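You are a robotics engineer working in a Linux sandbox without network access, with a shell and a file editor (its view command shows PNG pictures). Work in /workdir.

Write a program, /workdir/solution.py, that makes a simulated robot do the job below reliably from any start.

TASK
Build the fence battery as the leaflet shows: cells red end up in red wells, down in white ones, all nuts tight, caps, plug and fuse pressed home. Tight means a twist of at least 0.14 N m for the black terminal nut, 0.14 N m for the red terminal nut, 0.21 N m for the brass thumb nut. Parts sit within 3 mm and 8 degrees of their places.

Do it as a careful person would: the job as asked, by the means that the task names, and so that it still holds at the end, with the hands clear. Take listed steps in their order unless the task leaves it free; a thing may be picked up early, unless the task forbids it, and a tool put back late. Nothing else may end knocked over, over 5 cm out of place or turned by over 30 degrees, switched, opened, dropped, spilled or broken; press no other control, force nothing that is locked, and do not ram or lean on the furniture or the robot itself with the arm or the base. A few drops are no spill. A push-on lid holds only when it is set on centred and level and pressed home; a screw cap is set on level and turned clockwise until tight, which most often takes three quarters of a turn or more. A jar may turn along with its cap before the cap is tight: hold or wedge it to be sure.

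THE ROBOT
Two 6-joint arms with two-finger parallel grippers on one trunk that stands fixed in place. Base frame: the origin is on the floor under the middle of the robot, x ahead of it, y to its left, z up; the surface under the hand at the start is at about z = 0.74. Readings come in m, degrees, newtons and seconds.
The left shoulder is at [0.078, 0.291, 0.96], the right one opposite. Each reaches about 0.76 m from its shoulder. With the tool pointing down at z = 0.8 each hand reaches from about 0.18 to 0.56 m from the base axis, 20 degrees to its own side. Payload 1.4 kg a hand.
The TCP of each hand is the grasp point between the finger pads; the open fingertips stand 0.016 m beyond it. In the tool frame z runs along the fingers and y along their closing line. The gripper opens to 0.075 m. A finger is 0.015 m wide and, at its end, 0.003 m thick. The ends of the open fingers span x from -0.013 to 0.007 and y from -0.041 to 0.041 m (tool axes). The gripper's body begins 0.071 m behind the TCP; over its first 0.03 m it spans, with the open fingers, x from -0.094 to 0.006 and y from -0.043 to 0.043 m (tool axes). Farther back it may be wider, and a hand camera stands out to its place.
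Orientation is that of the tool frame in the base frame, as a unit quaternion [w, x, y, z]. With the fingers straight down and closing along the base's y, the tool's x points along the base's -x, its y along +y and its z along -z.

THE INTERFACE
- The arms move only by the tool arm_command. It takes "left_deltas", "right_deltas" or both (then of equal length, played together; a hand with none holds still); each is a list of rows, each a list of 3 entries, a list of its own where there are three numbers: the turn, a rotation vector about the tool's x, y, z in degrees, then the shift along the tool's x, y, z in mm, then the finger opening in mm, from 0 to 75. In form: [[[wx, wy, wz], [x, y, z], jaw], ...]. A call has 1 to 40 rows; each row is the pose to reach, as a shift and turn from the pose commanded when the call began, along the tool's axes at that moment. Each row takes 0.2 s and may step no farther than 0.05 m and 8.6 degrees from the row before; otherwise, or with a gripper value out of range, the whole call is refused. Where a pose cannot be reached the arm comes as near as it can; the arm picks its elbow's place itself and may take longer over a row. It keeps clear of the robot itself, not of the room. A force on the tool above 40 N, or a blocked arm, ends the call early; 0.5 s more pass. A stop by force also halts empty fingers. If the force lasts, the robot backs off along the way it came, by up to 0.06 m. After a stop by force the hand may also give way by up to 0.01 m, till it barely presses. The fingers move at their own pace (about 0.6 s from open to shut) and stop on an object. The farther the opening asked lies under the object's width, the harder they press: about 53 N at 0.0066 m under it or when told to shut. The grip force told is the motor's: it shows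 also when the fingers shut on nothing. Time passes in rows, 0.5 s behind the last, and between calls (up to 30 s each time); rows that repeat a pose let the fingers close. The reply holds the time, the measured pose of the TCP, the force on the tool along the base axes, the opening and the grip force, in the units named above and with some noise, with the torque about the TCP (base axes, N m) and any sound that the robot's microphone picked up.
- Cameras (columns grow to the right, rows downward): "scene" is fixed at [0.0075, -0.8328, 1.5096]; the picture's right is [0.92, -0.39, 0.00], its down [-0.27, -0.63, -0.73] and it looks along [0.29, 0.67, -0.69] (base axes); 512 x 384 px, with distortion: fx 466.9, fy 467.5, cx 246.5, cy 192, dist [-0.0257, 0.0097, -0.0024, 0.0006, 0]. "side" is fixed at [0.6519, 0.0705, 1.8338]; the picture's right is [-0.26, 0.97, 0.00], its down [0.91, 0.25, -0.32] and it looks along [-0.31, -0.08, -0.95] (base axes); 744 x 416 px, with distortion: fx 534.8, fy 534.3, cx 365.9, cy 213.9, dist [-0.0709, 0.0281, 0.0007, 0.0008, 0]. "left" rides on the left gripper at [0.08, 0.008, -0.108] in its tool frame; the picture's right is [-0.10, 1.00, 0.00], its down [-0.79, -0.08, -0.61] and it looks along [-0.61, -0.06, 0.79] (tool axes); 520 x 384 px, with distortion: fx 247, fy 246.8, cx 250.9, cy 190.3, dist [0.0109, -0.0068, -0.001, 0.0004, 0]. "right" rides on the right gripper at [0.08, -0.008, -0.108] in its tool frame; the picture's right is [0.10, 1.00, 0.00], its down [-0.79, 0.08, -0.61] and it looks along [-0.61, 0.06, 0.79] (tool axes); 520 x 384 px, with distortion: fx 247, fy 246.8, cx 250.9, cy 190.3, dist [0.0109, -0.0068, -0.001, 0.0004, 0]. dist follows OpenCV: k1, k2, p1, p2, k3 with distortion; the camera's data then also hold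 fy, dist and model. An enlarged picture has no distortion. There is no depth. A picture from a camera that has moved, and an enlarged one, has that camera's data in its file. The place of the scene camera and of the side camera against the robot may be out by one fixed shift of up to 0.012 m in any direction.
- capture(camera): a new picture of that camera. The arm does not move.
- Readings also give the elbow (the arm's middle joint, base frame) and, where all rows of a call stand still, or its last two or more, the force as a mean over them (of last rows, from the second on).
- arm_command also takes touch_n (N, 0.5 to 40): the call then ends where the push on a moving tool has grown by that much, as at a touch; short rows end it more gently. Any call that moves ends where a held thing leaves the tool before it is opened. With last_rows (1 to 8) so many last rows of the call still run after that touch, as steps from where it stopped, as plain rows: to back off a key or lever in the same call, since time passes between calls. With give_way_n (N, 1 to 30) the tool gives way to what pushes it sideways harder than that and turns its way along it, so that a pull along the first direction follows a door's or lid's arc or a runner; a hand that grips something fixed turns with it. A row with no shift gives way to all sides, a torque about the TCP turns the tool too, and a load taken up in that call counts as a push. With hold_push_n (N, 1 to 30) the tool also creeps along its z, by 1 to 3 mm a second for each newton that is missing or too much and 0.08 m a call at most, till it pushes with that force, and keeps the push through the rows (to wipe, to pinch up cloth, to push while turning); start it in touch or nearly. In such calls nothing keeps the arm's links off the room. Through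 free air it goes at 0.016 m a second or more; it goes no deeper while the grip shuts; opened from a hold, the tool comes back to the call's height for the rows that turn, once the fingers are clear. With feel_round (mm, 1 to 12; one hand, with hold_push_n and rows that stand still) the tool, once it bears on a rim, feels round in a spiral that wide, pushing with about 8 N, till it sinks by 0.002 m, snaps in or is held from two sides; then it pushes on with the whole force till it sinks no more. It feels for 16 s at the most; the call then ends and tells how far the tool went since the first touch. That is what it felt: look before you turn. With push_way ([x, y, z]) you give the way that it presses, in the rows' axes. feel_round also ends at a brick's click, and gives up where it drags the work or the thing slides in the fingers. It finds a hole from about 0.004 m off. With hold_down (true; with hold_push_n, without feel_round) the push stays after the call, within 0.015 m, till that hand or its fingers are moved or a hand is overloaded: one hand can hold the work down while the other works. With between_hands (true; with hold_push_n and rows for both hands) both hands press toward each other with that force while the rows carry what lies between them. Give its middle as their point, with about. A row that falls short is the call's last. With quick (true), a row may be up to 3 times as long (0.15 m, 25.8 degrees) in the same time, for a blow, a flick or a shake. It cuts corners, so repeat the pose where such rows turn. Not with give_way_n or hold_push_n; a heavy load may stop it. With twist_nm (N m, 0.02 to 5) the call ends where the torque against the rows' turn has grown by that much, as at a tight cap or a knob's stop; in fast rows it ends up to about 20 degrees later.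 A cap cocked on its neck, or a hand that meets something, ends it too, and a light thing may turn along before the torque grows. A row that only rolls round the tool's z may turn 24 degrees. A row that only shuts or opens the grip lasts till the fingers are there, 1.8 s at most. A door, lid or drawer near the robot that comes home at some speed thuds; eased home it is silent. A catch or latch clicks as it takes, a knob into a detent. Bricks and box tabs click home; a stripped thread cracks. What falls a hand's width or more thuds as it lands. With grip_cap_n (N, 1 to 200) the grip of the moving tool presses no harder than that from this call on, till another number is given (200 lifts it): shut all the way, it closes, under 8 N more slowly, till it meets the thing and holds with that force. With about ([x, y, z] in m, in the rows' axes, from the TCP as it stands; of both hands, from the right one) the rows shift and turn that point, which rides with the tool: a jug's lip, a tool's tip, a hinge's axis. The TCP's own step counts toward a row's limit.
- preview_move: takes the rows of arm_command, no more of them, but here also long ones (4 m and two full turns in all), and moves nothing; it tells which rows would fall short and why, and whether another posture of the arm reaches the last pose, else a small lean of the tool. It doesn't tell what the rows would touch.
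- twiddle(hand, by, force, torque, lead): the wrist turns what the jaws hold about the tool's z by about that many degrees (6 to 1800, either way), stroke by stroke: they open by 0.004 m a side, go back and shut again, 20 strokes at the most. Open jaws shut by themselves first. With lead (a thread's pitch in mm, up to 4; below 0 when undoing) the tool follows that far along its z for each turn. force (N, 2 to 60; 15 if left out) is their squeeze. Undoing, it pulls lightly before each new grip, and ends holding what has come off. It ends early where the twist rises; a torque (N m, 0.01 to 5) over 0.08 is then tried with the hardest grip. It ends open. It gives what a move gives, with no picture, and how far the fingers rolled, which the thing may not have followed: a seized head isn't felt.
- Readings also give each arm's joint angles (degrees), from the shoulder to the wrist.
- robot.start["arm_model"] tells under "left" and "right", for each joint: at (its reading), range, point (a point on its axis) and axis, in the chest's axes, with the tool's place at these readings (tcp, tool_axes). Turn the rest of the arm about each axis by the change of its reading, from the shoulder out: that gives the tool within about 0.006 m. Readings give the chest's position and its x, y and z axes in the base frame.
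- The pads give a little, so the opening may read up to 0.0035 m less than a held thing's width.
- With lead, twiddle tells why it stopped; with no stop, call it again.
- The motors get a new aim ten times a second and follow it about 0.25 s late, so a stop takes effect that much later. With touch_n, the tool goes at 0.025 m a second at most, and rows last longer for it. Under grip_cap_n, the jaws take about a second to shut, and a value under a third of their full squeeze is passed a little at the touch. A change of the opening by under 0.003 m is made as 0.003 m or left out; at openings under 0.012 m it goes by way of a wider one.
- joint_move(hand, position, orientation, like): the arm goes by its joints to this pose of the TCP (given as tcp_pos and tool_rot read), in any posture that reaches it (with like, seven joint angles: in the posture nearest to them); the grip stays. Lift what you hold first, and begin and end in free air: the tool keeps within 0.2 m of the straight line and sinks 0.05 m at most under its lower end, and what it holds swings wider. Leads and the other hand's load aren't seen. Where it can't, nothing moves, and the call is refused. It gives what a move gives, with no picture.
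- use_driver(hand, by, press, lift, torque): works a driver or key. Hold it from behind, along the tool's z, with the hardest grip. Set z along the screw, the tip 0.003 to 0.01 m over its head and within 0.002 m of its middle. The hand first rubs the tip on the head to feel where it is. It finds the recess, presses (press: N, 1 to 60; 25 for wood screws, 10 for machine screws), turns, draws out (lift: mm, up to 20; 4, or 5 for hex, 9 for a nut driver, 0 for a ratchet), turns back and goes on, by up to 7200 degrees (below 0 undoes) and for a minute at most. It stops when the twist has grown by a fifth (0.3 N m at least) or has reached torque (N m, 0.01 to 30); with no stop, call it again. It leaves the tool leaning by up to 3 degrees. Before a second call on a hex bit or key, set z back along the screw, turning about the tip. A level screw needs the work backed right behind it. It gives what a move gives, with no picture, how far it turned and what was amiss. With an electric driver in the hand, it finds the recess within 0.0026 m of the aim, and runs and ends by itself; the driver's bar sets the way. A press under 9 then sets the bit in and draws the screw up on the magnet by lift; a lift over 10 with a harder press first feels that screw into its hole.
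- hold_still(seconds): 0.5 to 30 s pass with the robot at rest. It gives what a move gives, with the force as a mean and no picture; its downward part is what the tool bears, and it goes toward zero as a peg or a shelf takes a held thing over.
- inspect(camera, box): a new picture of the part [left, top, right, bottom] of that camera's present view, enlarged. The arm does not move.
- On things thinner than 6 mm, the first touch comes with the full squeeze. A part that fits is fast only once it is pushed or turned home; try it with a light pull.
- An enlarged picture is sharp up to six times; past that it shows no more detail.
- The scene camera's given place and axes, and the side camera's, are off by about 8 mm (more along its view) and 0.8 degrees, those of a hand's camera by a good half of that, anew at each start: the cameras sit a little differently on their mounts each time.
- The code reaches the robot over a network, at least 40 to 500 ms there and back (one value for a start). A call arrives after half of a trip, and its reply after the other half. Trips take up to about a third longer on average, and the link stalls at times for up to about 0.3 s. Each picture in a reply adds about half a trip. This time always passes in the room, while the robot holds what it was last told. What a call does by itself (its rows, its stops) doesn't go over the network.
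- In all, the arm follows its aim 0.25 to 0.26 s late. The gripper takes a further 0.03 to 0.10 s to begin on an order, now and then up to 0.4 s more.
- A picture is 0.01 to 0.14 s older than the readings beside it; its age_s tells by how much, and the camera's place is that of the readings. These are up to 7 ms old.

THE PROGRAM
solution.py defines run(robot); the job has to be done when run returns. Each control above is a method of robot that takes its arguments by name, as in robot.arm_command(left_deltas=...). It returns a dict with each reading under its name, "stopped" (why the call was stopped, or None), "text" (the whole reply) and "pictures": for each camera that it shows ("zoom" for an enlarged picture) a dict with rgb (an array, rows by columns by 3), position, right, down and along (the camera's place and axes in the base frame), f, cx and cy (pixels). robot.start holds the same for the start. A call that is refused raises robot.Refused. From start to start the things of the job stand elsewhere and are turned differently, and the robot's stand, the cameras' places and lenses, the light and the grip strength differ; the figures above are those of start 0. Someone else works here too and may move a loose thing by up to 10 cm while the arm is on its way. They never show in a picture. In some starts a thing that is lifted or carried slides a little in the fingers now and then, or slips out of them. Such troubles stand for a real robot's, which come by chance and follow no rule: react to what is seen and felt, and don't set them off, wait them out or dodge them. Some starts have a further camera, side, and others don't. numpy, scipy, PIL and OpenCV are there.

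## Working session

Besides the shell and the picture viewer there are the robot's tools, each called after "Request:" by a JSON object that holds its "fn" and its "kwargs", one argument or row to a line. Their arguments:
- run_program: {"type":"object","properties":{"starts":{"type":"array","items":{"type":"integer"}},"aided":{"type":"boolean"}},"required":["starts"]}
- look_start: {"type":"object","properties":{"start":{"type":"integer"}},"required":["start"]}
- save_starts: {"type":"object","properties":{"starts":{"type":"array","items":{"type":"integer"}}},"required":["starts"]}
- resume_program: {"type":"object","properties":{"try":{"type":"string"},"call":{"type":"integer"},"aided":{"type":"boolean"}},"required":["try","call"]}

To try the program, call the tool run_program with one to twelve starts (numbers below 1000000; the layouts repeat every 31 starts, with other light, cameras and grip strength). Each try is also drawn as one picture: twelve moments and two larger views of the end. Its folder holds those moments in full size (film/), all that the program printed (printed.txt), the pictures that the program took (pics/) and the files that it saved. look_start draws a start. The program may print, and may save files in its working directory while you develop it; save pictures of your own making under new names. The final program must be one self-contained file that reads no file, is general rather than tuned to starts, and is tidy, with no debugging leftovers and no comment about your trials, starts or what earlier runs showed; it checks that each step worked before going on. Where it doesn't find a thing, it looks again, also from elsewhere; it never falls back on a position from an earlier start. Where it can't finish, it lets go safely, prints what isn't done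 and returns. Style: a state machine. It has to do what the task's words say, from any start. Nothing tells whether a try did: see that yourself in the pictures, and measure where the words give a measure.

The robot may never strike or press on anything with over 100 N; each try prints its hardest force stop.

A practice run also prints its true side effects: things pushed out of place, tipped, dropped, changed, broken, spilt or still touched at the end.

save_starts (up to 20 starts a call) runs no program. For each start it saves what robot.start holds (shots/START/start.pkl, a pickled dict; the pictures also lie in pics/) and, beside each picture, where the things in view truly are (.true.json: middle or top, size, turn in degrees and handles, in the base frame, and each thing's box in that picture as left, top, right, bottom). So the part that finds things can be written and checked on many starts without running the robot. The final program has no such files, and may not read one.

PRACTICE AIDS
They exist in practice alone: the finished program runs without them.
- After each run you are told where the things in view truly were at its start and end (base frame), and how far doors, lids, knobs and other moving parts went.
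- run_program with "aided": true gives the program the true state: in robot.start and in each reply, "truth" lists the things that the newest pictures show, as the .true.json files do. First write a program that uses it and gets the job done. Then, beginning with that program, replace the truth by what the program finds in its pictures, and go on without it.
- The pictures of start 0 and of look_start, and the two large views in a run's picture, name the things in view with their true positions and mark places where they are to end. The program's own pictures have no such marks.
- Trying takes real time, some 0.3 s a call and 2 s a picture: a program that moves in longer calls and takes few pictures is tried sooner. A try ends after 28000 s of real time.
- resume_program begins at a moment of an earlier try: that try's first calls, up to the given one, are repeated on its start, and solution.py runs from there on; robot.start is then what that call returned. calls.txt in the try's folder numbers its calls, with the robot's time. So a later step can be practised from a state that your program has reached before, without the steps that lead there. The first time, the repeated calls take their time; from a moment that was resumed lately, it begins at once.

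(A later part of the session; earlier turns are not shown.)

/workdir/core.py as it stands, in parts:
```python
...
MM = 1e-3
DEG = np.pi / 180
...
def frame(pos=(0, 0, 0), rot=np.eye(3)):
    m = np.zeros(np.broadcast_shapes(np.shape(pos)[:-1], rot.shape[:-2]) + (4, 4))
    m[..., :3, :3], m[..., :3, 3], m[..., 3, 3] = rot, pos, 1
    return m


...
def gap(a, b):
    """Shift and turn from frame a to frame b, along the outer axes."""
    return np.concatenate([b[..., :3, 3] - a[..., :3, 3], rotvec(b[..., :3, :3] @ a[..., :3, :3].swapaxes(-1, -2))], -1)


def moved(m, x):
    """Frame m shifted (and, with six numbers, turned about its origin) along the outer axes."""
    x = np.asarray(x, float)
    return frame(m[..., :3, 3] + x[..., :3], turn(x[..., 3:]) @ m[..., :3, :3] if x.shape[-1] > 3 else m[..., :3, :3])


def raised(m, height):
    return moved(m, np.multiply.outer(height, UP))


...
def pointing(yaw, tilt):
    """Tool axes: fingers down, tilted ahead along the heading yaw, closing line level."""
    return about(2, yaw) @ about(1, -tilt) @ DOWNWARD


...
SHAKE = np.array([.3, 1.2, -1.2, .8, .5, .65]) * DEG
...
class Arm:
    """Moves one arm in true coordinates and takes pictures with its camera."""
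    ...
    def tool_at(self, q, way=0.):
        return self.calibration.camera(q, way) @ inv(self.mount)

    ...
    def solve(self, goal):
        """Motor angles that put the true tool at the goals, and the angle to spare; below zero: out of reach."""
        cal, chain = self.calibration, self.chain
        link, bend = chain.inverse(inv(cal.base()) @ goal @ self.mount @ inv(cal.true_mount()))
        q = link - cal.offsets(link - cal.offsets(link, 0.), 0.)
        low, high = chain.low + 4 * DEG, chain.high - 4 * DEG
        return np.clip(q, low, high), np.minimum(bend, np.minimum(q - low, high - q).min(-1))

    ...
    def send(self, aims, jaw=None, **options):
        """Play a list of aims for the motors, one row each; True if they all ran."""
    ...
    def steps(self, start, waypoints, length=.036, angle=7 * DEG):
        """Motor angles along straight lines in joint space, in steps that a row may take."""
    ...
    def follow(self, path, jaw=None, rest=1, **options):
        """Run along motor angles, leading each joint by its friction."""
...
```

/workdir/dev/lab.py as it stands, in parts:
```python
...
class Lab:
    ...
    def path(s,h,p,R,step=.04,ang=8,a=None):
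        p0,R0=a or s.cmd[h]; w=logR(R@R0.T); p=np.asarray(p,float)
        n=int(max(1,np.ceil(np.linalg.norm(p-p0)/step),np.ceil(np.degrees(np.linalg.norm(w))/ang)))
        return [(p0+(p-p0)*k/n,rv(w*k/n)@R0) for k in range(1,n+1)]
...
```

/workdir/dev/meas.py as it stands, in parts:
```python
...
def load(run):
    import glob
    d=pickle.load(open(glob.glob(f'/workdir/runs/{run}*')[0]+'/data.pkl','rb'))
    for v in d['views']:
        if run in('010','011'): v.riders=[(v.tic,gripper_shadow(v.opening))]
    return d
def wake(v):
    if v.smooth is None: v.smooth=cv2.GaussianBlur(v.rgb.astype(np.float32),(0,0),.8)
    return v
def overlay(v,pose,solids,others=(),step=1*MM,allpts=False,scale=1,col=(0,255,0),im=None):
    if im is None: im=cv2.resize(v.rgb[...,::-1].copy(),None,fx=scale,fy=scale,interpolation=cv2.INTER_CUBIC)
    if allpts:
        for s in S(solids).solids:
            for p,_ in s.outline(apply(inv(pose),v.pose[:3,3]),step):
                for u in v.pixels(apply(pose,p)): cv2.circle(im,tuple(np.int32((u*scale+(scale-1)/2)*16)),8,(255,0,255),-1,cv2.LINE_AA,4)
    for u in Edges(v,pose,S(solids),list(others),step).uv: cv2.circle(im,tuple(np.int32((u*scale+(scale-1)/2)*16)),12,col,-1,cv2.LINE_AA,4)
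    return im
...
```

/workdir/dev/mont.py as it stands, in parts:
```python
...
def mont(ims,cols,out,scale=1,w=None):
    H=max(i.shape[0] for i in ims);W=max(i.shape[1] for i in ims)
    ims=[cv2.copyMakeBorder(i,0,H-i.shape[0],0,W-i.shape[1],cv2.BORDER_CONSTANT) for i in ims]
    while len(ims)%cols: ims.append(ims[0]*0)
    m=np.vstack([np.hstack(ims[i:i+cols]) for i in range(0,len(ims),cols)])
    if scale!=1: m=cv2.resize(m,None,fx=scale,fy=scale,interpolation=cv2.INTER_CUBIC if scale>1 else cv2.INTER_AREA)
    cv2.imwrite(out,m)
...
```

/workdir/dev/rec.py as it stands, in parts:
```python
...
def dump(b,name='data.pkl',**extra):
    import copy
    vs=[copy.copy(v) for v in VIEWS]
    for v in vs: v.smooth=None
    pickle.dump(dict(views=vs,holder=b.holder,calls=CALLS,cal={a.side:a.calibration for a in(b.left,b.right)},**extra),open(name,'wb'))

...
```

```bash
cd /workdir && cat src/f_job.py src/g_plan.py; echo ------; cat dev/rec.py dev/x.py solution.py dev/mont.py
```

```text
# ---------------------------------------------------------------- the bench

class Bench:
    """What is known of the table, and the arms that work on it."""

    def __init__(self, robot):
        self.left, self.right = Arm(robot, 'left'), Arm(robot, 'right')
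        self.holder, self.fixtures, self.parts = None, [], []

    def scene(self, *but):
        """All that is known to stand on the table, as (pose, shape)."""
        fixed = [] if self.holder is None else [(self.holder, HOLDER)]
        return [TABLE] + fixed + self.fixtures + [(p.pose, p.kind.shape) for p in self.parts if p not in but and p.pose is not None]

    def relief(self, arm, *but):
        leaflet = [] if self.holder is None else [(self.holder, LEAFLET)]
        return Relief(self.scene(*but) + leaflet + [(arm.calibration.base(), STAND)])

    # -- moving about

    def travel(self, arm, goal, jaw=None, rest=2):
        """Go to a pose in free air, over whatever stands in the way."""
        jaw = arm.jaw if jaw is None else jaw
        relief, start = self.relief(arm), arm.tool_at(arm.goal)
        skin = hand_points(arm.opening if arm.load else max(jaw, arm.opening))
        if arm.load:
            skin = np.vstack([skin, apply(arm.load.in_hand, arm.load.kind.skin)])
        routes = []
        for height in min(start[2, 3], goal[2, 3]) + np.array([0, .02, .04, .06, .085, .11, .14, .17, .2]):
            over = [raised(pose, max(0, height - pose[2, 3])) for pose in (start, goal)]
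            up, down = arm.line(start, over[0], .03), arm.line(over[1], goal, .03)
            across = arm.steps(up[-1], [arm.solve(over[1])[0]])
            poses = arm.tool_at(np.array(arm.steps(up[-1], across, .008, 2 * DEG)))
            ends = np.minimum(*(norm(poses[:, :3, 3] - pose[:3, 3], axis=1) for pose in (start, goal)))
            points = apply(raised(poses, -np.minimum(ends * .4, .014)), skin)
            short = (np.minimum(ends * .4, .012) - 2 * MM - relief.room(points)).max()
            routes.append((max(short, 0), len(routes), up + across + down))
            if short <= 0:
                break
        path = min(routes)[2]
        path = [q for q, before in zip(path, [arm.goal] + path) if np.abs(q - before).max() > 1e-3] or path[-1:]
        if not arm.follow(path, jaw, rest):
            raise Trouble(f'the {arm.side} arm was stopped on its way')

    def park(self, arm):
        spot = frame([.22, arm.sign * .44, .97], pointing(arm.sign * 25 * DEG, 10 * DEG))
        if norm(apply(arm.calibration.base(), spot[:3, 3]) - arm.tool()[:3, 3]) > .03:
            self.travel(arm, arm.calibration.base() @ spot, rest=0)

    def check_fingers(self, arm):
        for y, tilt in ((.14, 5), (.05, 15), (.22, 0)):
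            self.travel(arm, frame([.3, arm.sign * y - .08, .96], pointing(0, tilt * DEG)))
            if arm.find_fingers():
                return
        raise Trouble(f'the {arm.side} fingers did not show clearly in their camera')

    def take_turn(self, arm):
        """Have the other arm make room."""
        self.park(self.left if arm is self.right else self.right)

    # -- looking

    def in_sight(self, arm, tools, points):
        """For each tool pose, whether all the points show above the fingers."""
        uv = arm.pixels(tools @ arm.mount, points)
        tips = arm.pixels(arm.mount, np.array([[.007, 0, .02]]))[0]
        return ((uv > 2) & (uv < [CAMERA_SIZE[0] - 2, tips[1]])).all((-1, -2))

    def vantage(self, arm, points, far=.24, heading=0., slant=20 * DEG, lowest=.9):
        """A tool pose from which the camera sees the points: best that far off, along that heading and slant."""
        target, relief = points.mean(0), self.relief(arm)
        grid = np.meshgrid(np.arange(-90, 91, 30) * DEG, np.arange(0, 51, 10) * DEG, np.array([10, 18, 26]) * DEG, far * np.array([1, 1.2, 1.45, 1.8]))
        turned, tilt, off, distance = (g.ravel() for g in grid)
        tilt = tilt - 10 * DEG
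        rot = pointing(arm.bearing(target) + turned, tilt)
        sight = np.c_[-np.sin(off), 0 * off, np.cos(off)] * distance[:, None] + arm.mount[:3, 3]
        tools = frame(target - (rot @ sight[..., None])[..., 0], rot)
        cost = (np.abs(turned - heading) + 2 * np.abs(tilt + off - slant) + 1.5 * (distance / far - 1)
                + 5 * ~self.in_sight(arm, tools, points) + 50 * (arm.solve(tools)[1] < 2 * DEG) + 50 * (tools[:, 2, 3] < lowest))
        skin = hand_points(75)
        for k in np.argsort(cost):
            if cost[k] < 50 and relief.room(apply(raised(tools[k], -.015), skin)) > .01:
                return tools[k]
        return None

    def learn_from(self, arm, view, fit):
        """Tell the arm's calibration where this fit of the holder puts its camera."""
        pose = self.holder @ inv(fit.pose) @ view.pose
        lever = np.eye(6)
        lever[:3, 3:] = -skew(pose[:3, 3] - self.holder[:3, 3])
        lever = lever @ np.kron(np.eye(2), self.holder[:3, :3])
        arm.calibration.learn(view.q, view.way, pose, 6 * lever @ inv(fit.info + np.eye(6)) @ lever.T)

    def find_holder(self):
        arm = self.right
        for pos, yaw, tilt in (((.32, -.12, .98), 0, 18), ((.28, -.2, .97), 0, 3), ((.42, -.08, .98), 0, 25),
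                               ((.32, -.02, .97), 0, 12), ((.34, -.3, .98), 0, 20)):
            self.travel(arm, frame(pos, pointing(yaw * DEG, tilt * DEG)))
            view = arm.look()
            fit = spot_holder(view)
            if fit:
                tcp = frame(arm.tool()[:3, 3])
                upright = tcp @ frame(rot=turn(np.cross(fit.pose[:3, 2], UP))) @ inv(tcp) @ fit.pose
                self.holder = level([*upright[:2, 3], TABLE_Z], yaw_of(upright))
                self.learn_from(arm, view, fit)
                return
        raise Trouble('the cell holder was not found')

    def gaze(self, arm, target, heading, tilt, roll, far):
        """A tool pose from which the camera sees the target clear of the fingers; None if there is none."""
        rot = pointing(arm.bearing(target) + heading * DEG, tilt * DEG) @ about(0, roll * DEG)
        pos = target - rot @ (unit(np.array([-.33, 0, .94])) * far + arm.mount[:3, 3])
        pos[2] = max(pos[2], .925)
        return frame(pos, rot) if arm.solve(frame(pos, rot))[1] > 0 and pos[0] > .22 else None

    def calibrate(self, arm):
        target = apply(self.holder, [-.01, 0, .03])
        for heading, tilt, roll, far in ((0, 20, 0, .33), (35, 30, -6, .3), (60, 8, 6, .27), (20, 0, -6, .26), (0, 36, 6, .28),
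                                         (-25, 5, 6, .3), (-60, 10, -6, .27), (-40, 30, 0, .3), (0, 12, 0, .23)):
            goals = (self.gaze(arm, target, heading, tilt + more, roll, far + more * .002) for more in range(0, 40, 6))
            goal = next((g for g in goals if g is not None), None)
            if goal is None:
                continue
            self.travel(arm, goal)
            view = arm.look(apply(self.holder, HOLDER.corners * 1.15) if arm.calibration.seen else None)
            fit = Fit([view], self.holder, HOLDER, [], [.01] * 3 + [.03] * 3, (14, 8, 5, 3)) if arm.calibration.seen else None
            if not fit or fit.score < .62:
                fit = spot_holder(view)
            if fit:
                self.learn_from(arm, view, fit)
        if len(arm.calibration.seen) < 4:
            raise Trouble(f'the {arm.side} camera saw too little of the holder')

    def survey(self, arm):
        """Pictures of the table on this arm's side of the holder, patch by patch."""
        views, square = [], np.array([(x, y, 0) for x in (-.085, .085) for y in (-.085, .085)])
        for x, ys in ((.15, (.2, .33, .46)), (.02, (.46, .33, .2)), (-.11, (.2, .33, .46)), (-.19, (.46, .33, .2))):
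            for y in ys:
                patch = apply(self.holder, square + [x, arm.sign * y, .015])
                eye = (arm.tool() @ arm.mount)[:3, 3]
                if not self.in_sight(arm, arm.tool(), patch) or unit(eye - patch.mean(0))[2] < .78:
                    pose = self.vantage(arm, patch, .33, lowest=.93)
                    if pose is not None:
                        self.travel(arm, pose)
                views.append(arm.look(patch))
        return views


# ---------------------------------------------------------------- choosing grips

HEADINGS = np.arange(36) * 10 * DEG
TILTS = np.arange(0, 46, 5) * DEG


def grip_pose(heading, tilt, hold):
    """The tool's pose in the frame of an upright part when the fingertips come down to the height hold."""
    rot = pointing(heading, tilt)
    pad = np.stack(np.broadcast_arrays(MM + tilt * .004, 0., .012), -1)
    tcp = -(rot @ pad[..., None])[..., 0]
    tcp[..., 2] = hold + .016 * np.cos(tilt) + .006 * np.sin(tilt)
    return frame(tcp, rot)


def pose_costs(arm, relief, tools, width, gaps, lift):
    """What speaks against each tool pose (infinite: impossible), and the opening that suits it best."""
    spare = np.minimum(arm.solve(tools)[1], arm.solve(raised(tools, lift))[1])
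    cost, jaw = np.full(spare.shape, np.inf), np.zeros(spare.shape)
    able = spare > 0
    if able.any():
        penalty = [[-MM, 0, 1.5 * MM, 3 * MM, 5 * MM, 8 * MM, 12 * MM], [1e3, 7, 3, 1.3, .5, .15, 0]]
        shut = relief.room(apply(tools[able], hand_points(width)))
        options = np.array([np.interp(np.minimum(shut, relief.room(apply(tools[able], hand_points(min(75, width + 2 * g))))), *penalty)
                            + np.interp(g, [3, 5, 7, 10], [2, .7, .25, 0]) for g in gaps])
        cost[able] = np.where(options.min(0) < 100, options.min(0), np.inf) + 1.5 * np.maximum(0, 1 - spare[able] / (20 * DEG)) ** 2
        jaw[able] = np.minimum(75, width + 2 * np.array(gaps)[options.argmin(0)])
    aside = wrap(np.arctan2(-tools[..., 0, 1], tools[..., 1, 1]) - arm.bearing(tools[..., :3, 3]))
    return cost + .15 * aside ** 2, jaw


class Grips:
    """All the ways in which an arm can hold a part that stands at a pose: by hold, tilt and heading."""

    def __init__(self, arm, relief, kind, pose, lift, gaps):
        hold, tilt, heading = np.meshgrid(kind.holds, TILTS, HEADINGS, indexing='ij')
        self.pose, self.local = pose, grip_pose(heading, tilt, hold)
        self.cost, self.jaw, self.width = np.full(hold.shape, np.inf), np.zeros(hold.shape), np.zeros(hold.shape)
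        sets = [(np.s_[:], kind.widths)] if np.isscalar(kind.widths) else [(np.s_[:, :, 9 * k::18], w) for k, w in enumerate(kind.widths)]
        for chosen, width in sets:
            self.cost[chosen], self.jaw[chosen] = pose_costs(arm, relief, pose @ self.local[chosen], width, gaps, lift)
            self.width[chosen] = width
        self.cost += .35 * np.arange(len(kind.holds))[:, None, None] + .9 * np.abs(tilt - 10 * DEG) ** 1.5


class Move:
    """The best way for one arm to take a part from one pose to another."""

    def __init__(self, arm, kind, source, target):
        self.arm = arm
        turns = np.arange(0, 36, 36 // kind.sides if kind.sides else 1)
        total = source.cost + np.array([np.roll(target.cost, -k, -1) for k in turns])
        k, *start = np.unravel_index(total.argmin(), total.shape)
        start, end = tuple(start), (*start[:2], (start[2] + turns[k]) % 36)
        self.cost, self.grip, self.width = total.min(), source.local[start], source.width[start]
        self.open_to, self.release_to = source.jaw[start], target.jaw[end]
        self.take, self.put = source.pose @ self.grip, target.pose @ target.local[end]
        self.target = self.put @ inv(self.grip)

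------
"""dev wrapper: logs views, fits and calls"""
import sys,pickle,time; sys.path[:0]=['/workdir','/workdir/dev']
import core; from core import *
np.set_printoptions(precision=2,suppress=True,linewidth=200)
LOG=open('log.txt','w'); VIEWS=[]; CALLS=[]
def log(*a): print(*a,file=LOG,flush=True)
def v6(x): return np.r_[x[:3]*1000,x[3:]/DEG]
_look=Arm.look
def look(s,*a,**k):
    v=_look(s,*a,**k); v.n=len(VIEWS); v.side=s.side; v.opening=s.opening; VIEWS.append(v); return v
Arm.look=look
_send=Arm.send
def send(s,aims,jaw=None,**k):
    ok=_send(s,aims,jaw,**k); r=s.reply
    CALLS.append(dict(side=s.side,n=len(aims),aim=np.array(aims[-1]),goal=s.goal,sag=s.sag,q=s.q,F=s.force,T=np.array(r[s.side+'_ft_torque']),t=r['time'],ok=ok,tool=s.tool(),opening=s.opening))
    extra=[l for l in r['text'].split('\n') if not l.startswith(('left','right','time','chest'))]
    if extra or not ok: log('    !',r['time'],r['stopped'],extra)
    return ok
Arm.send=send
_learn=Bench.learn_from
def learn(s,arm,view,fit):
    T=view.tool; _learn(s,arm,view,fit); log('  learn',view.n,arm.side,'score %.2f n %d'%(fit.score,fit.count),v6(gap(T,s.holder@inv(fit.pose)@T)))
Bench.learn_from=learn
def dump(b,name='data.pkl',**extra):
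    import copy
    vs=[copy.copy(v) for v in VIEWS]
    for v in vs: v.smooth=None
    pickle.dump(dict(views=vs,holder=b.holder,calls=CALLS,cal={a.side:a.calibration for a in(b.left,b.right)},**extra),open(name,'wb'))

import types
class Counted:
    def __init__(s,robot,n=0): s.r=robot; s.n=n; s.start=robot.start; s.Refused=robot.Refused
    def __getattr__(s,k):
        f=getattr(s.r,k)
        def g(**kw):
            s.n+=1; return f(**kw)
        return g
def save(b,tag):
    arms=(b.left,b.right); r=arms[0].robot; keep=[(a.robot,a.reply) for a in arms]
    for a in arms: a.robot=None; a.reply={k:v for k,v in a.reply.items() if k!='pictures'}
    pickle.dump(b,open('ck_%d.pkl'%r.n,'wb')); log('CHECKPOINT',r.n,tag,'t',max(k[1]['time'] for k in keep))
    for a,k in zip(arms,keep): a.robot,a.reply=k
KINDS={k.name:k for k in vars(core).values() if isinstance(k,Kind)}
def restore(robot,run,n):
    import glob
    b=pickle.load(open(glob.glob(f'/workdir/runs/{run}*')[0]+'/ck_%d.pkl'%n,'rb')); r=Counted(robot,n)
    for a in(b.left,b.right): a.robot=r
    for p in b.parts: p.kind=KINDS[p.kind.name]
    return b
def from_truth(b,tr):
    N=lambda s:[t for t in tr if s in t['name']]; P=lambda t,h:level([*t['centre'][:2],t['centre'][2]-h/2],(t['yaw']+90)*DEG)
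    W=b.holder@inv(P(N('holder')[0],.132)); c=N('lithium')
    L=W@level([*np.mean([t['centre'][:2] for t in c],0),.74],wrap((c[0]['yaw']+90)*DEG,np.pi))@frame([-.088,0,0]); R=W@P(N('guard')[0],.024)@frame([-.115,0,-.017])
    b.fixtures=[(L,LEFT_TRAY),(R,RIGHT_TRAY)]
    b.parts=[Part(CELL_UP if apply(inv(L)@W,t['centre'])[0]>.09 else CELL_DOWN,W@P(t,.07)) for t in c]
    for name,k in(('plate',PLATE),('guard',GUARD),('black t',BLACK_NUT),('red t',RED_NUT),('brass',THUMB_NUT),('cap',CAP)): b.parts+=[Part(k,W@P(t,k.height)) for t in N(name)]
    b.parts+=[Part(FUSE,L@frame([-.03,-.031,.0113])),Part(PLUG,L@frame([-.03,-.093,.0103]))]
from rec import *
def around(pose,shape,m):
    c=shape.corners; lo,hi=c.min(0)-m,c.max(0)+m
    return apply(pose,np.array([(x,y,z) for x in(lo[0],hi[0]) for y in(lo[1],hi[1]) for z in(lo[2]+m,hi[2]-m)]))
def refit(b,arm,part,m=.012):
    k=part.kind; v=arm.look(around(part.pose,k.shape,m)); others=b.scene(part); v.tag=k.name
    px=v.f/norm(part.pose[:3,3]-v.pose[:3,3]); sh,sc=Edges(v,part.pose,k.shape,others,2*MM).best_shift(m*px*.7,2)
    f=Fit([v],slide(v,part.pose,sh),k.shape,others,[.004,.004,.002,.01,.01,.05 if k.sides else 1e-5],(12,7,4,3),1.5*MM)
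    log('  refit',v.n,'%.2f %.2f'%(sc,f.score),v6(gap(part.pose,f.pose))); v.drawn=[(f.pose,k.shape)]; return f
def down(arm,goal,step=.004,**k):
    ok=arm.shake(arm.line(arm.tool_at(arm.goal),goal,step),**k); log('  down',v6(gap(goal,arm.tool())),'F',arm.force,'sag',arm.sag/DEG); return ok
def pick(b,move,part,grip=200):
    arm=move.arm; k=part.kind; b.take_turn(arm)
    tip=apply(move.grip,[0,0,.016])[2]; hover=raised(move.take,k.height-tip+.018)
    b.travel(arm,hover,move.open_to); log('  at hover',v6(gap(hover,arm.tool())))
    f=refit(b,arm,part); part.pose=level(f.pose[:3,3],yaw_of(f.pose)); take=part.pose@move.grip
    log('  settle',arm.settle(raised(take,k.height-tip+.006),1.2*MM,2)*1000)
    down(arm,take); f=refit(b,arm,part,.006); part.pose=level(f.pose[:3,3],yaw_of(f.pose)); take=part.pose@move.grip
    miss=gap(take,arm.tool())
    if norm(miss[:3])>1.5*MM: log('  resettle',arm.settle(take,1.2*MM,2)*1000)
    t0=arm.tool(); arm.set_jaw(0,3,grip_cap_n=grip); log('  closed',arm.opening,arm.reply[arm.side+'_gripper_force'],v6(gap(t0,arm.tool())))
    part.in_hand=inv(arm.tool())@part.pose; part.in_hand[1,3]=0; part.pose=None; arm.load=part
    down(arm,raised(take,.02),.005); in_hand(b,arm)
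def in_hand(b,arm,v=None):
    part=arm.load; k=part.kind; v=v or arm.look(around(arm.tool()@part.in_hand,k.shape,.006)); keep=v.riders; v.riders=v.riders[:1]; v.tag='held '+k.name
    f=Fit([v],v.tool@part.in_hand,k.shape,b.scene(),[.002,.002,.002,.03,.03,.03 if k.sides else 1e-5],(16,10,6,4,3),1.2*MM); v.riders=keep; v.drawn=[(f.pose,k.shape)]
    new=inv(v.tool)@f.pose; log('  inhand',v.n,'%.2f n%d'%(f.score,f.count),'tool axes',v6(gap(part.in_hand,new)),'y %.2f'%(new[1,3]*1000),'lean %.1f'%(lean_of(f.pose)/DEG)); part.in_hand=new
def aim(b,arm,seat):
    v=arm.look(apply(b.holder,HOLDER.corners[norm(apply(b.holder,HOLDER.corners)-seat[:3,3],axis=1)<.12]),3); v.tag='holder'
    f=Fit([v],b.holder,HOLDER,b.scene()[2:],[.002]*3+[.004]*3,(8,5,3),2*MM); v.drawn=[(f.pose,HOLDER)]
    s2=f.pose@inv(b.holder)@seat; log('  holder',v.n,'%.2f n%d'%(f.score,f.count),v6(gap(seat,s2))); in_hand(b,arm); return s2
def plan(b,arm,part,seat,lift=.03):
    m=Move(arm,part.kind,Grips(arm,b.relief(arm,part),part.kind,part.pose,.025,(5,7,10)),Grips(arm,b.relief(arm,part),part.kind,seat,lift,(3,5,7)))
    log('plan',part.kind.name,arm.side,'cost %.1f tilt %.0f open %d rel %d'%(m.cost,np.arccos(-m.take[2,2])/DEG,m.open_to,m.release_to),'head',(yaw_of(m.take)/DEG+360)%360-180,(yaw_of(m.put)/DEG+360)%360-180); return m
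def release(b,arm,part,jaw,up):
    part.pose=arm.tool()@part.in_hand; arm.load=None; arm.set_jaw(jaw,3); t=arm.tool(); arm.goal=arm.q.copy(); down(arm,raised(t,up),.007)
import sys; sys.path[:0]=['/workdir/dev']
from x import *
def run(robot):
    b=Bench(Counted(robot)); L,R=b.left,b.right
    try:
        for a in(L,R):
            b.take_turn(a); b.check_fingers(a); log('fingers',a.side,v6(gap(a.given_mount,a.mount))); a.set_jaw(75,1)
        b.find_holder()
        for a in(R,L): b.take_turn(a); b.calibrate(a)
        from_truth(b,robot.start['truth']); save(b,'ready')
        for i,w in((0,0),(2,4)):
            part=b.parts[i]; seat=b.holder@frame(np.r_[WELLS[w][0],14]*MM); m=plan(b,L,part,seat); pick(b,m,part); save(b,'picked'); seat=m.target
            b.travel(L,raised(seat,.03)@inv(part.in_hand)); log('  hover',v6(gap(raised(seat,.03),L.tool()@part.in_hand)))
            L.settle(raised(seat,.028)@inv(part.in_hand),1*MM,2); seat=aim(b,L,seat)
            for h in(.023,.016,.008,0,-.005,-.012): down(L,raised(seat,h)@inv(part.in_hand),.003)
            in_hand(b,L); down(L,seat@inv(part.in_hand))
            if i==0:
                for j,a in enumerate((1.5,2.5,2.5,3,3,3)):
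                    for s in(1,-1): L.shake([L.goal],push=s*a*DEG*np.eye(6)[j]); CALLS[-1]['k']=j
                L.shake([L.goal]); in_hand(b,L)
            release(b,L,part,m.release_to,.03); save(b,'placed')
    finally: dump(b)
import sys,cv2,numpy as np,pickle
def mont(ims,cols,out,scale=1,w=None):
    H=max(i.shape[0] for i in ims);W=max(i.shape[1] for i in ims)
    ims=[cv2.copyMakeBorder(i,0,H-i.shape[0],0,W-i.shape[1],cv2.BORDER_CONSTANT) for i in ims]
    while len(ims)%cols: ims.append(ims[0]*0)
    m=np.vstack([np.hstack(ims[i:i+cols]) for i in range(0,len(ims),cols)])
    if scale!=1: m=cv2.resize(m,None,fx=scale,fy=scale,interpolation=cv2.INTER_CUBIC if scale>1 else cv2.INTER_AREA)
    cv2.imwrite(out,m)
if __name__=='__main__':
    import glob
    d=glob.glob(f'/workdir/runs/{sys.argv[1]}*')[0]; fs=sorted(glob.glob(d+'/pics/*.png')); fs=[f for f in fs if '/000_' not in f]
    idx=eval('np.r_['+sys.argv[2]+']'); ims=[]
    for i in idx:
        im=cv2.imread(fs[i]); cv2.putText(im,str(i),(3,18),0,.6,(0,255,255),2); ims.append(im)
    mont(ims,int(sys.argv[3]),'/workdir/v/a.png',float(sys.argv[4]) if len(sys.argv)>4 else 1)
```

```bash
cd /workdir && cat dev/meas.py; cat runs/014_start14/log.txt; tail -25 runs/014_start14/calls.txt | cut -c1-260; ls runs/014_start14 runs/014_start14/pics | head -80
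```

```text
"""multi-view measurement of a model: per solid (radius/half widths, top radius, z0, z1, hole)"""
import sys,pickle,copy; sys.path[:0]=['/workdir','/workdir/dev']
from core import *
from mont import mont
np.set_printoptions(precision=2,suppress=True,linewidth=200)
CUR=[]
S=lambda s:s if isinstance(s,Shape) else Shape(*s)
def load(run):
    import glob
    d=pickle.load(open(glob.glob(f'/workdir/runs/{run}*')[0]+'/data.pkl','rb'))
    for v in d['views']:
        if run in('010','011'): v.riders=[(v.tic,gripper_shadow(v.opening))]
    return d
def wake(v):
    if v.smooth is None: v.smooth=cv2.GaussianBlur(v.rgb.astype(np.float32),(0,0),.8)
    return v
def overlay(v,pose,solids,others=(),step=1*MM,allpts=False,scale=1,col=(0,255,0),im=None):
    if im is None: im=cv2.resize(v.rgb[...,::-1].copy(),None,fx=scale,fy=scale,interpolation=cv2.INTER_CUBIC)
    if allpts:
        for s in S(solids).solids:
            for p,_ in s.outline(apply(inv(pose),v.pose[:3,3]),step):
                for u in v.pixels(apply(pose,p)): cv2.circle(im,tuple(np.int32((u*scale+(scale-1)/2)*16)),8,(255,0,255),-1,cv2.LINE_AA,4)
    for u in Edges(v,pose,S(solids),list(others),step).uv: cv2.circle(im,tuple(np.int32((u*scale+(scale-1)/2)*16)),12,col,-1,cv2.LINE_AA,4)
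    return im
def measure(views,pose,make,p0,free,others,spread,reaches=(14,8,5,4,3,3),step=1*MM,cam=(.4*MM,.08*DEG),ps=1.):
    """make(**p)->solids; free: names"""
    p=dict(p0); views=[copy.copy(wake(v)) for v in views]; n=len(views); nf=len(free)
    tot=np.zeros(6+nf+6*n); sp=np.r_[spread,[ps]*nf,np.tile([cam[0]]*3+[cam[1]]*3,n)]
    for reach in reaches:
        J=[];PL=[];WT=[]
        for i,v in enumerate(views):
            global CUR; CUR[:]=[v]; solids=make(**p)
            e=Edges(v,pose,S(solids),others,step)
            if not len(e): continue
            j=np.zeros((len(e),len(tot))); j[:,:6]=e.slopes(); eye=apply(inv(pose),v.pose[:3,3])
            base=np.concatenate([q for s in solids for q,_ in s.outline(eye,step)])
            idx=np.array([np.abs(base-q).sum(1).argmin() for q in e.points])
            for k,name in enumerate(free):
                for h in(1e-3,-1e-3):
                    b2=np.concatenate([q for s in make(**{**p,name:p[name]+h}) for q,_ in s.outline(eye,step)])
                    if len(b2)==len(base): break
                else: continue
                j[:,6+k]=((v.pixels(apply(pose,b2[idx]))-e.uv)*e.normal).sum(1)/h
            for k,x in enumerate(np.eye(6)*1e-5):
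                v2=copy.copy(v); v2.pose=v.pose@screw(x); j[:,6+nf+6*i+k]=((v2.pixels(apply(pose,e.points))-e.uv)*e.normal).sum(1)/1e-5
            pl,wt=e.peaks(reach); J.append(j);PL.append(pl);WT.append(wt)
        J,PL,WT=map(np.concatenate,(J,PL,WT)); x=np.zeros(len(tot)); prior=np.diag(1/sp**2)
        for blur in np.geomspace(reach*.6,max(.6,reach*.15),8):
            w=WT*np.exp(-.5*((PL-(J@x)[:,None])/blur)**2); t=w.sum(1); f=t/(t+.15); W=J.T*f/(blur**2+.3); H=W@J+prior
            x=np.linalg.solve(H,W@((w*PL).sum(1)/(t+1e-9))-prior@tot)
        tot+=x; pose=pose@screw(x[:6])
        for k,name in enumerate(free): p[name]+=x[6+k]
        for i,v in enumerate(views): v.pose=v.pose@screw(x[6+nf+6*i:12+nf+6*i])
    sd=np.sqrt(np.diag(np.linalg.inv(H)))[6:6+nf]
    print('score %.2f'%f.mean(),' '.join('%s=%.2f(%.2f)'%(k,p[k],s) for k,s in zip(free,sd)),'pos',pose[:3,3]*1000,'lean %.1f'%(lean_of(pose)/DEG))
    return p,pose,views
def start(views,pose,solids,others,reach=60):
    for v in views[:1]:
        s,sc=Edges(wake(v),pose,S(solids),others,1.5*MM).best_shift(reach,3); pose=slide(v,pose,s)
    return pose
WOOD=(np.eye(4),Shape(Prism((3000,3000),700,749,'wood',edges='')))

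def ortho(views,pose,xs,ys,px=.0005):
    Y,X=np.meshgrid(np.arange(ys[1],ys[0],-px),np.arange(xs[1],xs[0],-px)); P=apply(pose,np.stack([X,Y,0*X],-1))
    out=np.zeros(X.shape+(3,),np.uint8); best=np.zeros(X.shape)
    for v in views:
        uv=v.pixels(P).astype(np.float32); w=unit(v.pose[:3,3]-P)[...,2]*v.inside(uv); m=w>best; best[m]=w[m]
        out[m]=cv2.remap(v.rgb[...,::-1],uv[...,0],uv[...,1],cv2.INTER_LINEAR)[m]
    return out
def grid(im,xs,ys,px=.0005,g=.02):
    o=im.copy()
    for x in np.arange(np.ceil(xs[0]/g)*g,xs[1],g): r=int(round((xs[1]-x)/px)); cv2.line(o,(0,r),(5000,r),(255,0,0),1); cv2.putText(im,'%d'%round(x*1000),(0,r),0,.4,(0,0,255),1)
    for y in np.arange(np.ceil(ys[0]/g)*g,ys[1],g): c=int(round((ys[1]-y)/px)); cv2.line(o,(c,0),(c,5000),(255,0,0),1); cv2.putText(im,'%d'%round(y*1000),(c,12),0,.4,(0,0,255),1)
    return cv2.addWeighted(im,.8,o,.2,0)
def truth_world(d):
    th=[t for t in d['truth'] if t['name']=='cell holder'][0]
    return d['holder']@inv(level([*th['centre'][:2],.74],(th['yaw']+90)*DEG))
fingers left [-0.35  3.36 -3.66  0.27 -0.08 -0.1 ]
fingers right [  8.45   0.95 -12.19  -0.14  -0.26   0.08]
  learn 6 right score 0.78 n 796 [-0.   -0.01  3.53  2.75 -1.61 -0.  ]
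  learn 7 right score 0.77 n 1064 [-0.65 -0.6  -0.56  0.04  0.02 -0.08]
  learn 8 right score 0.72 n 927 [ 0.1   0.17 -1.2   0.31  0.01 -0.01]
  learn 9 right score 0.74 n 896 [-2.92  0.64 -1.85 -0.06 -0.32  0.01]
  learn 10 right score 0.74 n 1009 [ 1.26  0.51  0.96  0.   -0.27 -0.23]
  learn 11 right score 0.73 n 1007 [-0.08 -0.89 -0.73 -0.01  0.14  0.05]
  learn 12 right score 0.79 n 1056 [-0.01  0.8   0.7  -0.12  0.06  0.04]
  learn 13 right score 0.78 n 994 [ 0.64  0.33  1.14 -0.04 -0.12 -0.2 ]
  learn 14 right score 0.78 n 1046 [ 0.03 -0.15  0.19 -0.02 -0.01  0.11]
  learn 15 right score 0.75 n 880 [-0.41 -0.23 -0.04 -0.08  0.01 -0.1 ]
  learn 16 left score 0.81 n 879 [ 2.42 -2.21 -2.5   3.12 -0.12  1.88]
  learn 17 left score 0.77 n 1027 [ 1.64  1.88 -1.32 -0.06 -0.19  0.18]
  learn 18 left score 0.79 n 1010 [ 2.45  2.79 -1.08  0.07  0.07  0.31]
  learn 19 left score 0.78 n 1044 [ 0.36  0.37 -0.94  0.06 -0.22  0.11]
  learn 20 left score 0.76 n 962 [ 0.89  0.73 -1.68  0.08  0.11  0.32]
  learn 21 left score 0.78 n 987 [-0.2   0.28 -1.03  0.16 -0.4  -0.04]
  learn 22 left score 0.79 n 1031 [ 1.46  0.39  0.19  0.15 -0.2   0.04]
  learn 23 left score 0.76 n 1009 [ 0.52 -0.12 -0.21 -0.04 -0.    0.04]
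  learn 24 left score 0.75 n 911 [ 0.24  0.52 -0.08  0.03 -0.03  0.1 ]
CHECKPOINT 57 ready t 73.2
plan cell, red end up left cost 1.1 tilt 35 open 52 rel 46 head -8.875715987908734 -99.87571598788338
  at hover [-0.81  2.38  2.74 -0.09 -0.06 -0.06]
  refit 25 0.76 0.71 [-0.35  0.97 -0.71 -0.03 -0.75 -0.  ]
  settle 0.9221772097719867
  down [-0.38  0.06  3.64  0.02 -0.14 -0.09] F [-1.2  0.2  1.3] sag [ 0.05  0.07  0.02 -0.17 -0.02 -0.1 ]
  refit 26 0.65 0.50 [-1.73  0.98  0.37  0.41  1.21 -0.  ]
  resettle 4.125960284779102
  closed 30.8 59.5 [ 0.02 -0.29  0.18 -0.07 -0.01  0.06]
  down [ -2.65   1.19 -11.83   0.34   1.03  -0.04] F [ 1.5 -0.7 -3.4] sag [-0.05 -0.32 -0.2  -0.02 -0.07 -0.08]
  inhand 27 0.43 n187 tool axes [ 4.57 -0.93 -7.32  0.87  1.56 -0.6 ] y -0.93 lean 2.6
CHECKPOINT 67 picked t 92.0
    ! 96.5 stopped in row 16 (left hand): the held thing left the tool; the commanded pose is now the measured one ['stopped in row 16 (left hand): the held thing left the tool; the commanded pose is now the measured one']
44 58.8 s arm_command
45 58.8 s inspect
46 61.2 s arm_command
47 61.3 s inspect
48 63.6 s arm_command
49 63.7 s inspect
50 66.1 s arm_command
51 66.2 s inspect
52 68.3 s arm_command
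53 68.4 s inspect
54 70.5 s arm_command
55 70.6 s inspect
56 73.2 s arm_command
57 73.3 s inspect
58 76.7 s arm_command
59 76.7 s inspect
60 79.4 s arm_command
61 82.8 s arm_command
62 82.8 s inspect
63 85.2 s arm_command
64 87.6 s arm_command
65 89.0 s arm_command
66 92.0 s arm_command
67 92.0 s inspect
68 96.5 s arm_command
runs/014_start14:
calls.txt
ck_57.pkl
ck_67.pkl
data.pkl
film
film.png
log.txt
pics
printed.txt
solution.py

runs/014_start14/pics:
000_left.json
000_left.png
000_right.json
000_right.png
000_scene.json
000_scene.png
000_side.json
000_side.png
005_zoom.json
005_zoom.png
007_zoom.json
007_zoom.png
009_zoom.json
009_zoom.png
016_zoom.json
016_zoom.png
018_zoom.json
018_zoom.png
020_zoom.json
020_zoom.png
024_zoom.json
024_zoom.png
026_zoom.json
026_zoom.png
029_zoom.json
029_zoom.png
031_zoom.json
031_zoom.png
033_zoom.json
033_zoom.png
036_zoom.json
036_zoom.png
038_zoom.json
038_zoom.png
041_zoom.json
041_zoom.png
043_zoom.json
043_zoom.png
045_zoom.json
045_zoom.png
049_zoom.json
049_zoom.png
052_zoom.json
052_zoom.png
054_zoom.json
054_zoom.png
056_zoom.json
056_zoom.png
059_zoom.json
059_zoom.png
061_zoom.json
061_zoom.png
063_zoom.json
063_zoom.png
066_zoom.json
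066_zoom.png
068_zoom.json
068_zoom.png
071_zoom.json
071_zoom.png
075_zoom.json
075_zoom.png
081_zoom.json
081_zoom.png
```

```bash
cd /workdir && cat > dev/show.py <<'E'
"""show.py RUN idx cols scale [plain] : views of data.pkl with the fitted outlines"""
import sys; sys.path[:0]=['/workdir/dev']
from meas import *
d=load(sys.argv[1]); ims=[]
for i in eval('np.r_['+sys.argv[2]+']'):
    v=wake([w for w in d['views'] if w.n==i][0]); im=v.rgb[...,::-1].copy()
    if len(sys.argv)<6:
        for pose,shape in getattr(v,'drawn',[]): im=overlay(v,pose,shape,im=im,step=2*MM)
    cv2.putText(im,'%d %s'%(i,getattr(v,'tag','')),(3,18),0,.6,(0,255,255),2); ims.append(im)
mont(ims,int(sys.argv[3]),'/workdir/v/a.png',float(sys.argv[4]))
E
python3 dev/show.py 014 25:28 3 1 && python3 - <<'E'
import sys; sys.path[:0]=['/workdir/dev']
from meas import *
d=load('014')
for c in d['calls'][-8:]: print(c['t'],c['n'],'aim-q',(c['aim']-c['q'])/DEG,'goal-q',(c['goal']-c['q'])/DEG,'q',c['q']/DEG,'F',c['F'],c['T'],c['tool'][:3,3]*1000,c['opening'])
E
```

```text
76.7 12 aim-q [ 0.14  1.49  0.36 -0.67  0.61  0.67] goal-q [ 0.36  0.53 -0.44 -0.07  0.13  0.15] q [20.   38.89 85.81 18.81 93.5   8.1 ] F [-0.26 -0.1   1.45] [ 0.02  0.07 -0.02] [557.11 123.32 852.85] 51.8
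79.4 10 aim-q [ 0.06  0.09  0.02 -0.22 -0.02 -0.12] goal-q [ 0.06  0.09  0.02 -0.22 -0.02 -0.12] q [20.21 40.29 86.82 16.52 93.6   8.3 ] F [0.1 0.1 0.6] [-0.03 -0.05  0.  ] [557.28 122.55 838.06] 51.8
82.8 14 aim-q [ 0.03  0.6  -0.07 -0.48 -0.03 -0.01] goal-q [-0.02  0.53 -0.09 -0.31 -0.01  0.09] q [20.3  42.04 88.73 12.61 93.6   8.1 ] F [-1.2  0.2  1.3] [ 0.01  0.   -0.03] [557.2  121.95 818.56] 51.8
85.2 9 aim-q [-0.04 -0.2  -0.02 -0.16 -0.05 -0.04] goal-q [-0.09 -0.27 -0.04  0.01 -0.03  0.06] q [20.33 42.41 89.36 12.04 93.59  8.1 ] F [ 0.5  0.  -0.1] [0.03 0.04 0.  ] [554.82 122.59 812.61] 51.8
87.6 9 aim-q [-0.06 -0.43 -0.33  0.08 -0.09 -0.09] goal-q [-0.04 -0.29 -0.31  0.24 -0.05 -0.04] q [20.28 42.43 89.63 11.81 93.61  8.2 ] F [-0.2  0.3 -0.6] [ 0.02 -0.03  0.  ] [554.24 123.27 811.35] 51.8
89.0 3 aim-q [-0.08 -0.42 -0.32  0.08 -0.08 -0.19] goal-q [-0.06 -0.27 -0.3   0.24 -0.04 -0.14] q [20.3  42.41 89.62 11.81 93.6   8.3 ] F [ 0.13  0.09 -0.16] [-0.01 -0.02 -0.03] [554.28 122.96 811.6 ] 30.8
92.0 12 aim-q [-0.02 -1.54 -0.57  0.47 -0.02 -0.03] goal-q [ 0.03 -1.22 -0.36  0.5   0.05  0.05] q [20.2  41.39 88.1  15.11 93.5   8.1 ] F [ 1.5 -0.7 -3.4] [-0.01 -0.03 -0.02] [553.21 124.07 823.46] 30.8
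96.5 19 aim-q [ 0.81  2.47  1.15 -1.29 -2.8  -4.07] goal-q [0. 0. 0. 0. 0. 0.] q [ 27.73  52.73  56.83  53.31  55.8  -65.6 ] F [0.6 0.2 0.8] [-0.03 -0.02  0.03] [504.02   1.25 860.55] 0.0
```

View /workdir/v/a.png

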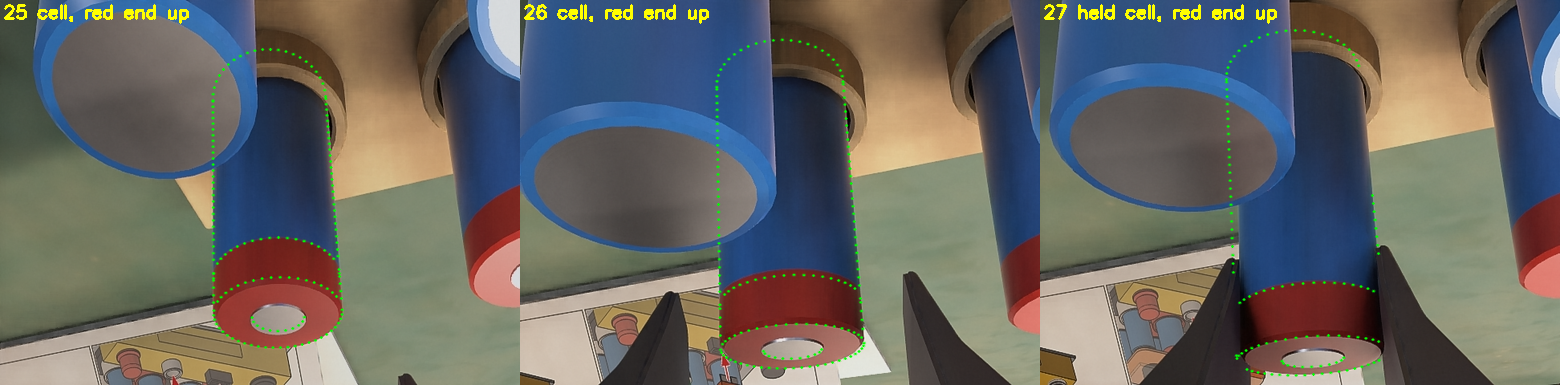

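View /workdir/runs/014_start14/film.png

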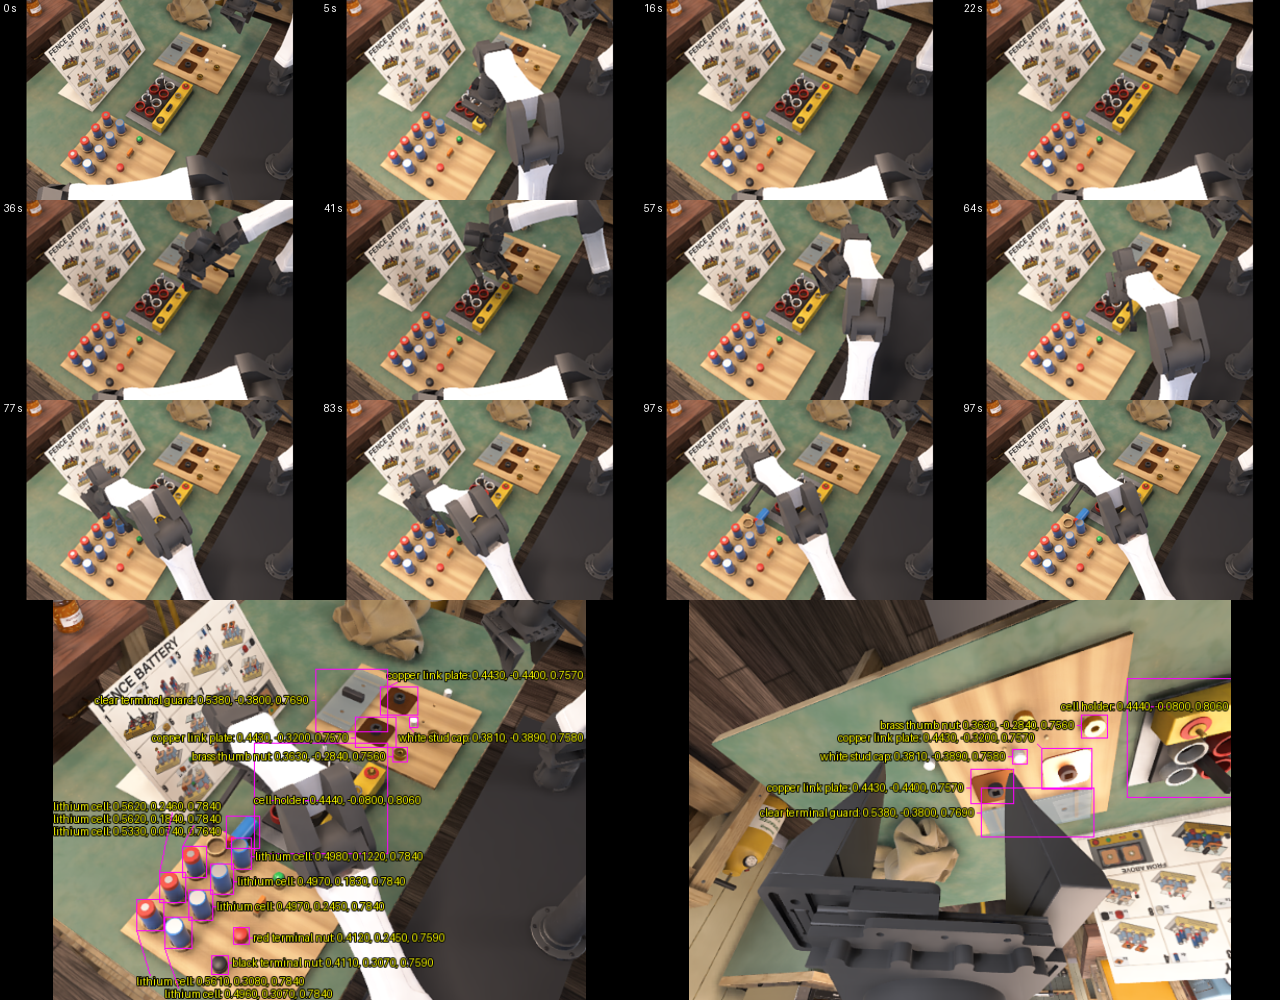

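```bash
cd /workdir && nproc && free -g | head -2 && python3 - <<'E'
import sys,pickle; sys.path[:0]=['/workdir','/workdir/dev']
from core import *
b=pickle.load(open('runs/014_start14/ck_57.pkl','rb'))
print([(p.kind.name[:4],(p.pose[:3,3]*1000).round().tolist()) for p in b.parts if 'cell' in p.kind.name])
E
cat > solution.py <<'E'
import sys; sys.path[:0]=['/workdir/dev']
from x import *
import os
def run(robot):
    n=int(os.getcwd().split('start')[-1]); a=Arm(robot,'left'); rng=np.random.default_rng(n); out=[]
    P={'a':np.r_[2.4,2.4,np.linspace(2.4,.7,7)[1:]],'b':np.r_[3.2,3.2,np.linspace(3.2,1,7)[1:]],'c':np.r_[2.8,2.8,np.linspace(2.8,1.2,11)[1:]],'d':np.r_[1.8,1.8,np.linspace(1.8,1,7)[1:]]}
    for r,tilt in((.28,0),(.42,10),(.55,35)):
        T=frame([.06+r*np.cos(.3),.3+r*np.sin(.3),.92],pointing(.3,tilt*DEG)); q0=a.solve(T)[0]
        a.follow(a.steps(a.goal,[a.solve(raised(T,.05))[0],q0]))
        for rep in range(3):
            for s in(1,-1):
                m=s*np.array([1,1,-1,1,1,1])*rng.uniform(2.5,3.5,6)*DEG
                a.send(a.steps(a.aim,[q0+m])+[q0+m]); out.append(('uni',r,s,a.aim,a.q,a.force))
        for rep in range(6):
            for name,p in P.items():
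                s=(-1)**rep; q1=q0+rng.uniform(-1,1,6)*DEG
                q2=a.solve(moved(a.tool_at(q1),[rng.uniform(-.008,.008),rng.uniform(-.008,.008),s*.015]))[0]
                a.send(a.steps(a.aim,[q2]))
                aims=q1+np.outer(np.r_[p,0,0]*(-1)**np.arange(len(p)+2),SHAKE)
                a.send(a.steps(a.aim,aims,.049,8.5*DEG)); out.append((name,r,s,a.aim,a.q,gap(a.tool_at(q1),a.tool_at(a.q))))
    pickle.dump(out,open('o.pkl','wb'))
E
```

```text
2
               total        used        free      shared  buff/cache   available
Mem:               3           0           3           0           0           3
[('cell', [562.0, 120.0, 749.0]), ('cell', [497.0, 118.0, 749.0]), ('cell', [560.0, 182.0, 749.0]), ('cell', [495.0, 180.0, 749.0]), ('cell', [559.0, 244.0, 749.0]), ('cell', [494.0, 242.0, 749.0]), ('cell', [556.0, 306.0, 749.0]), ('cell', [491.0, 304.0, 749.0])]
```

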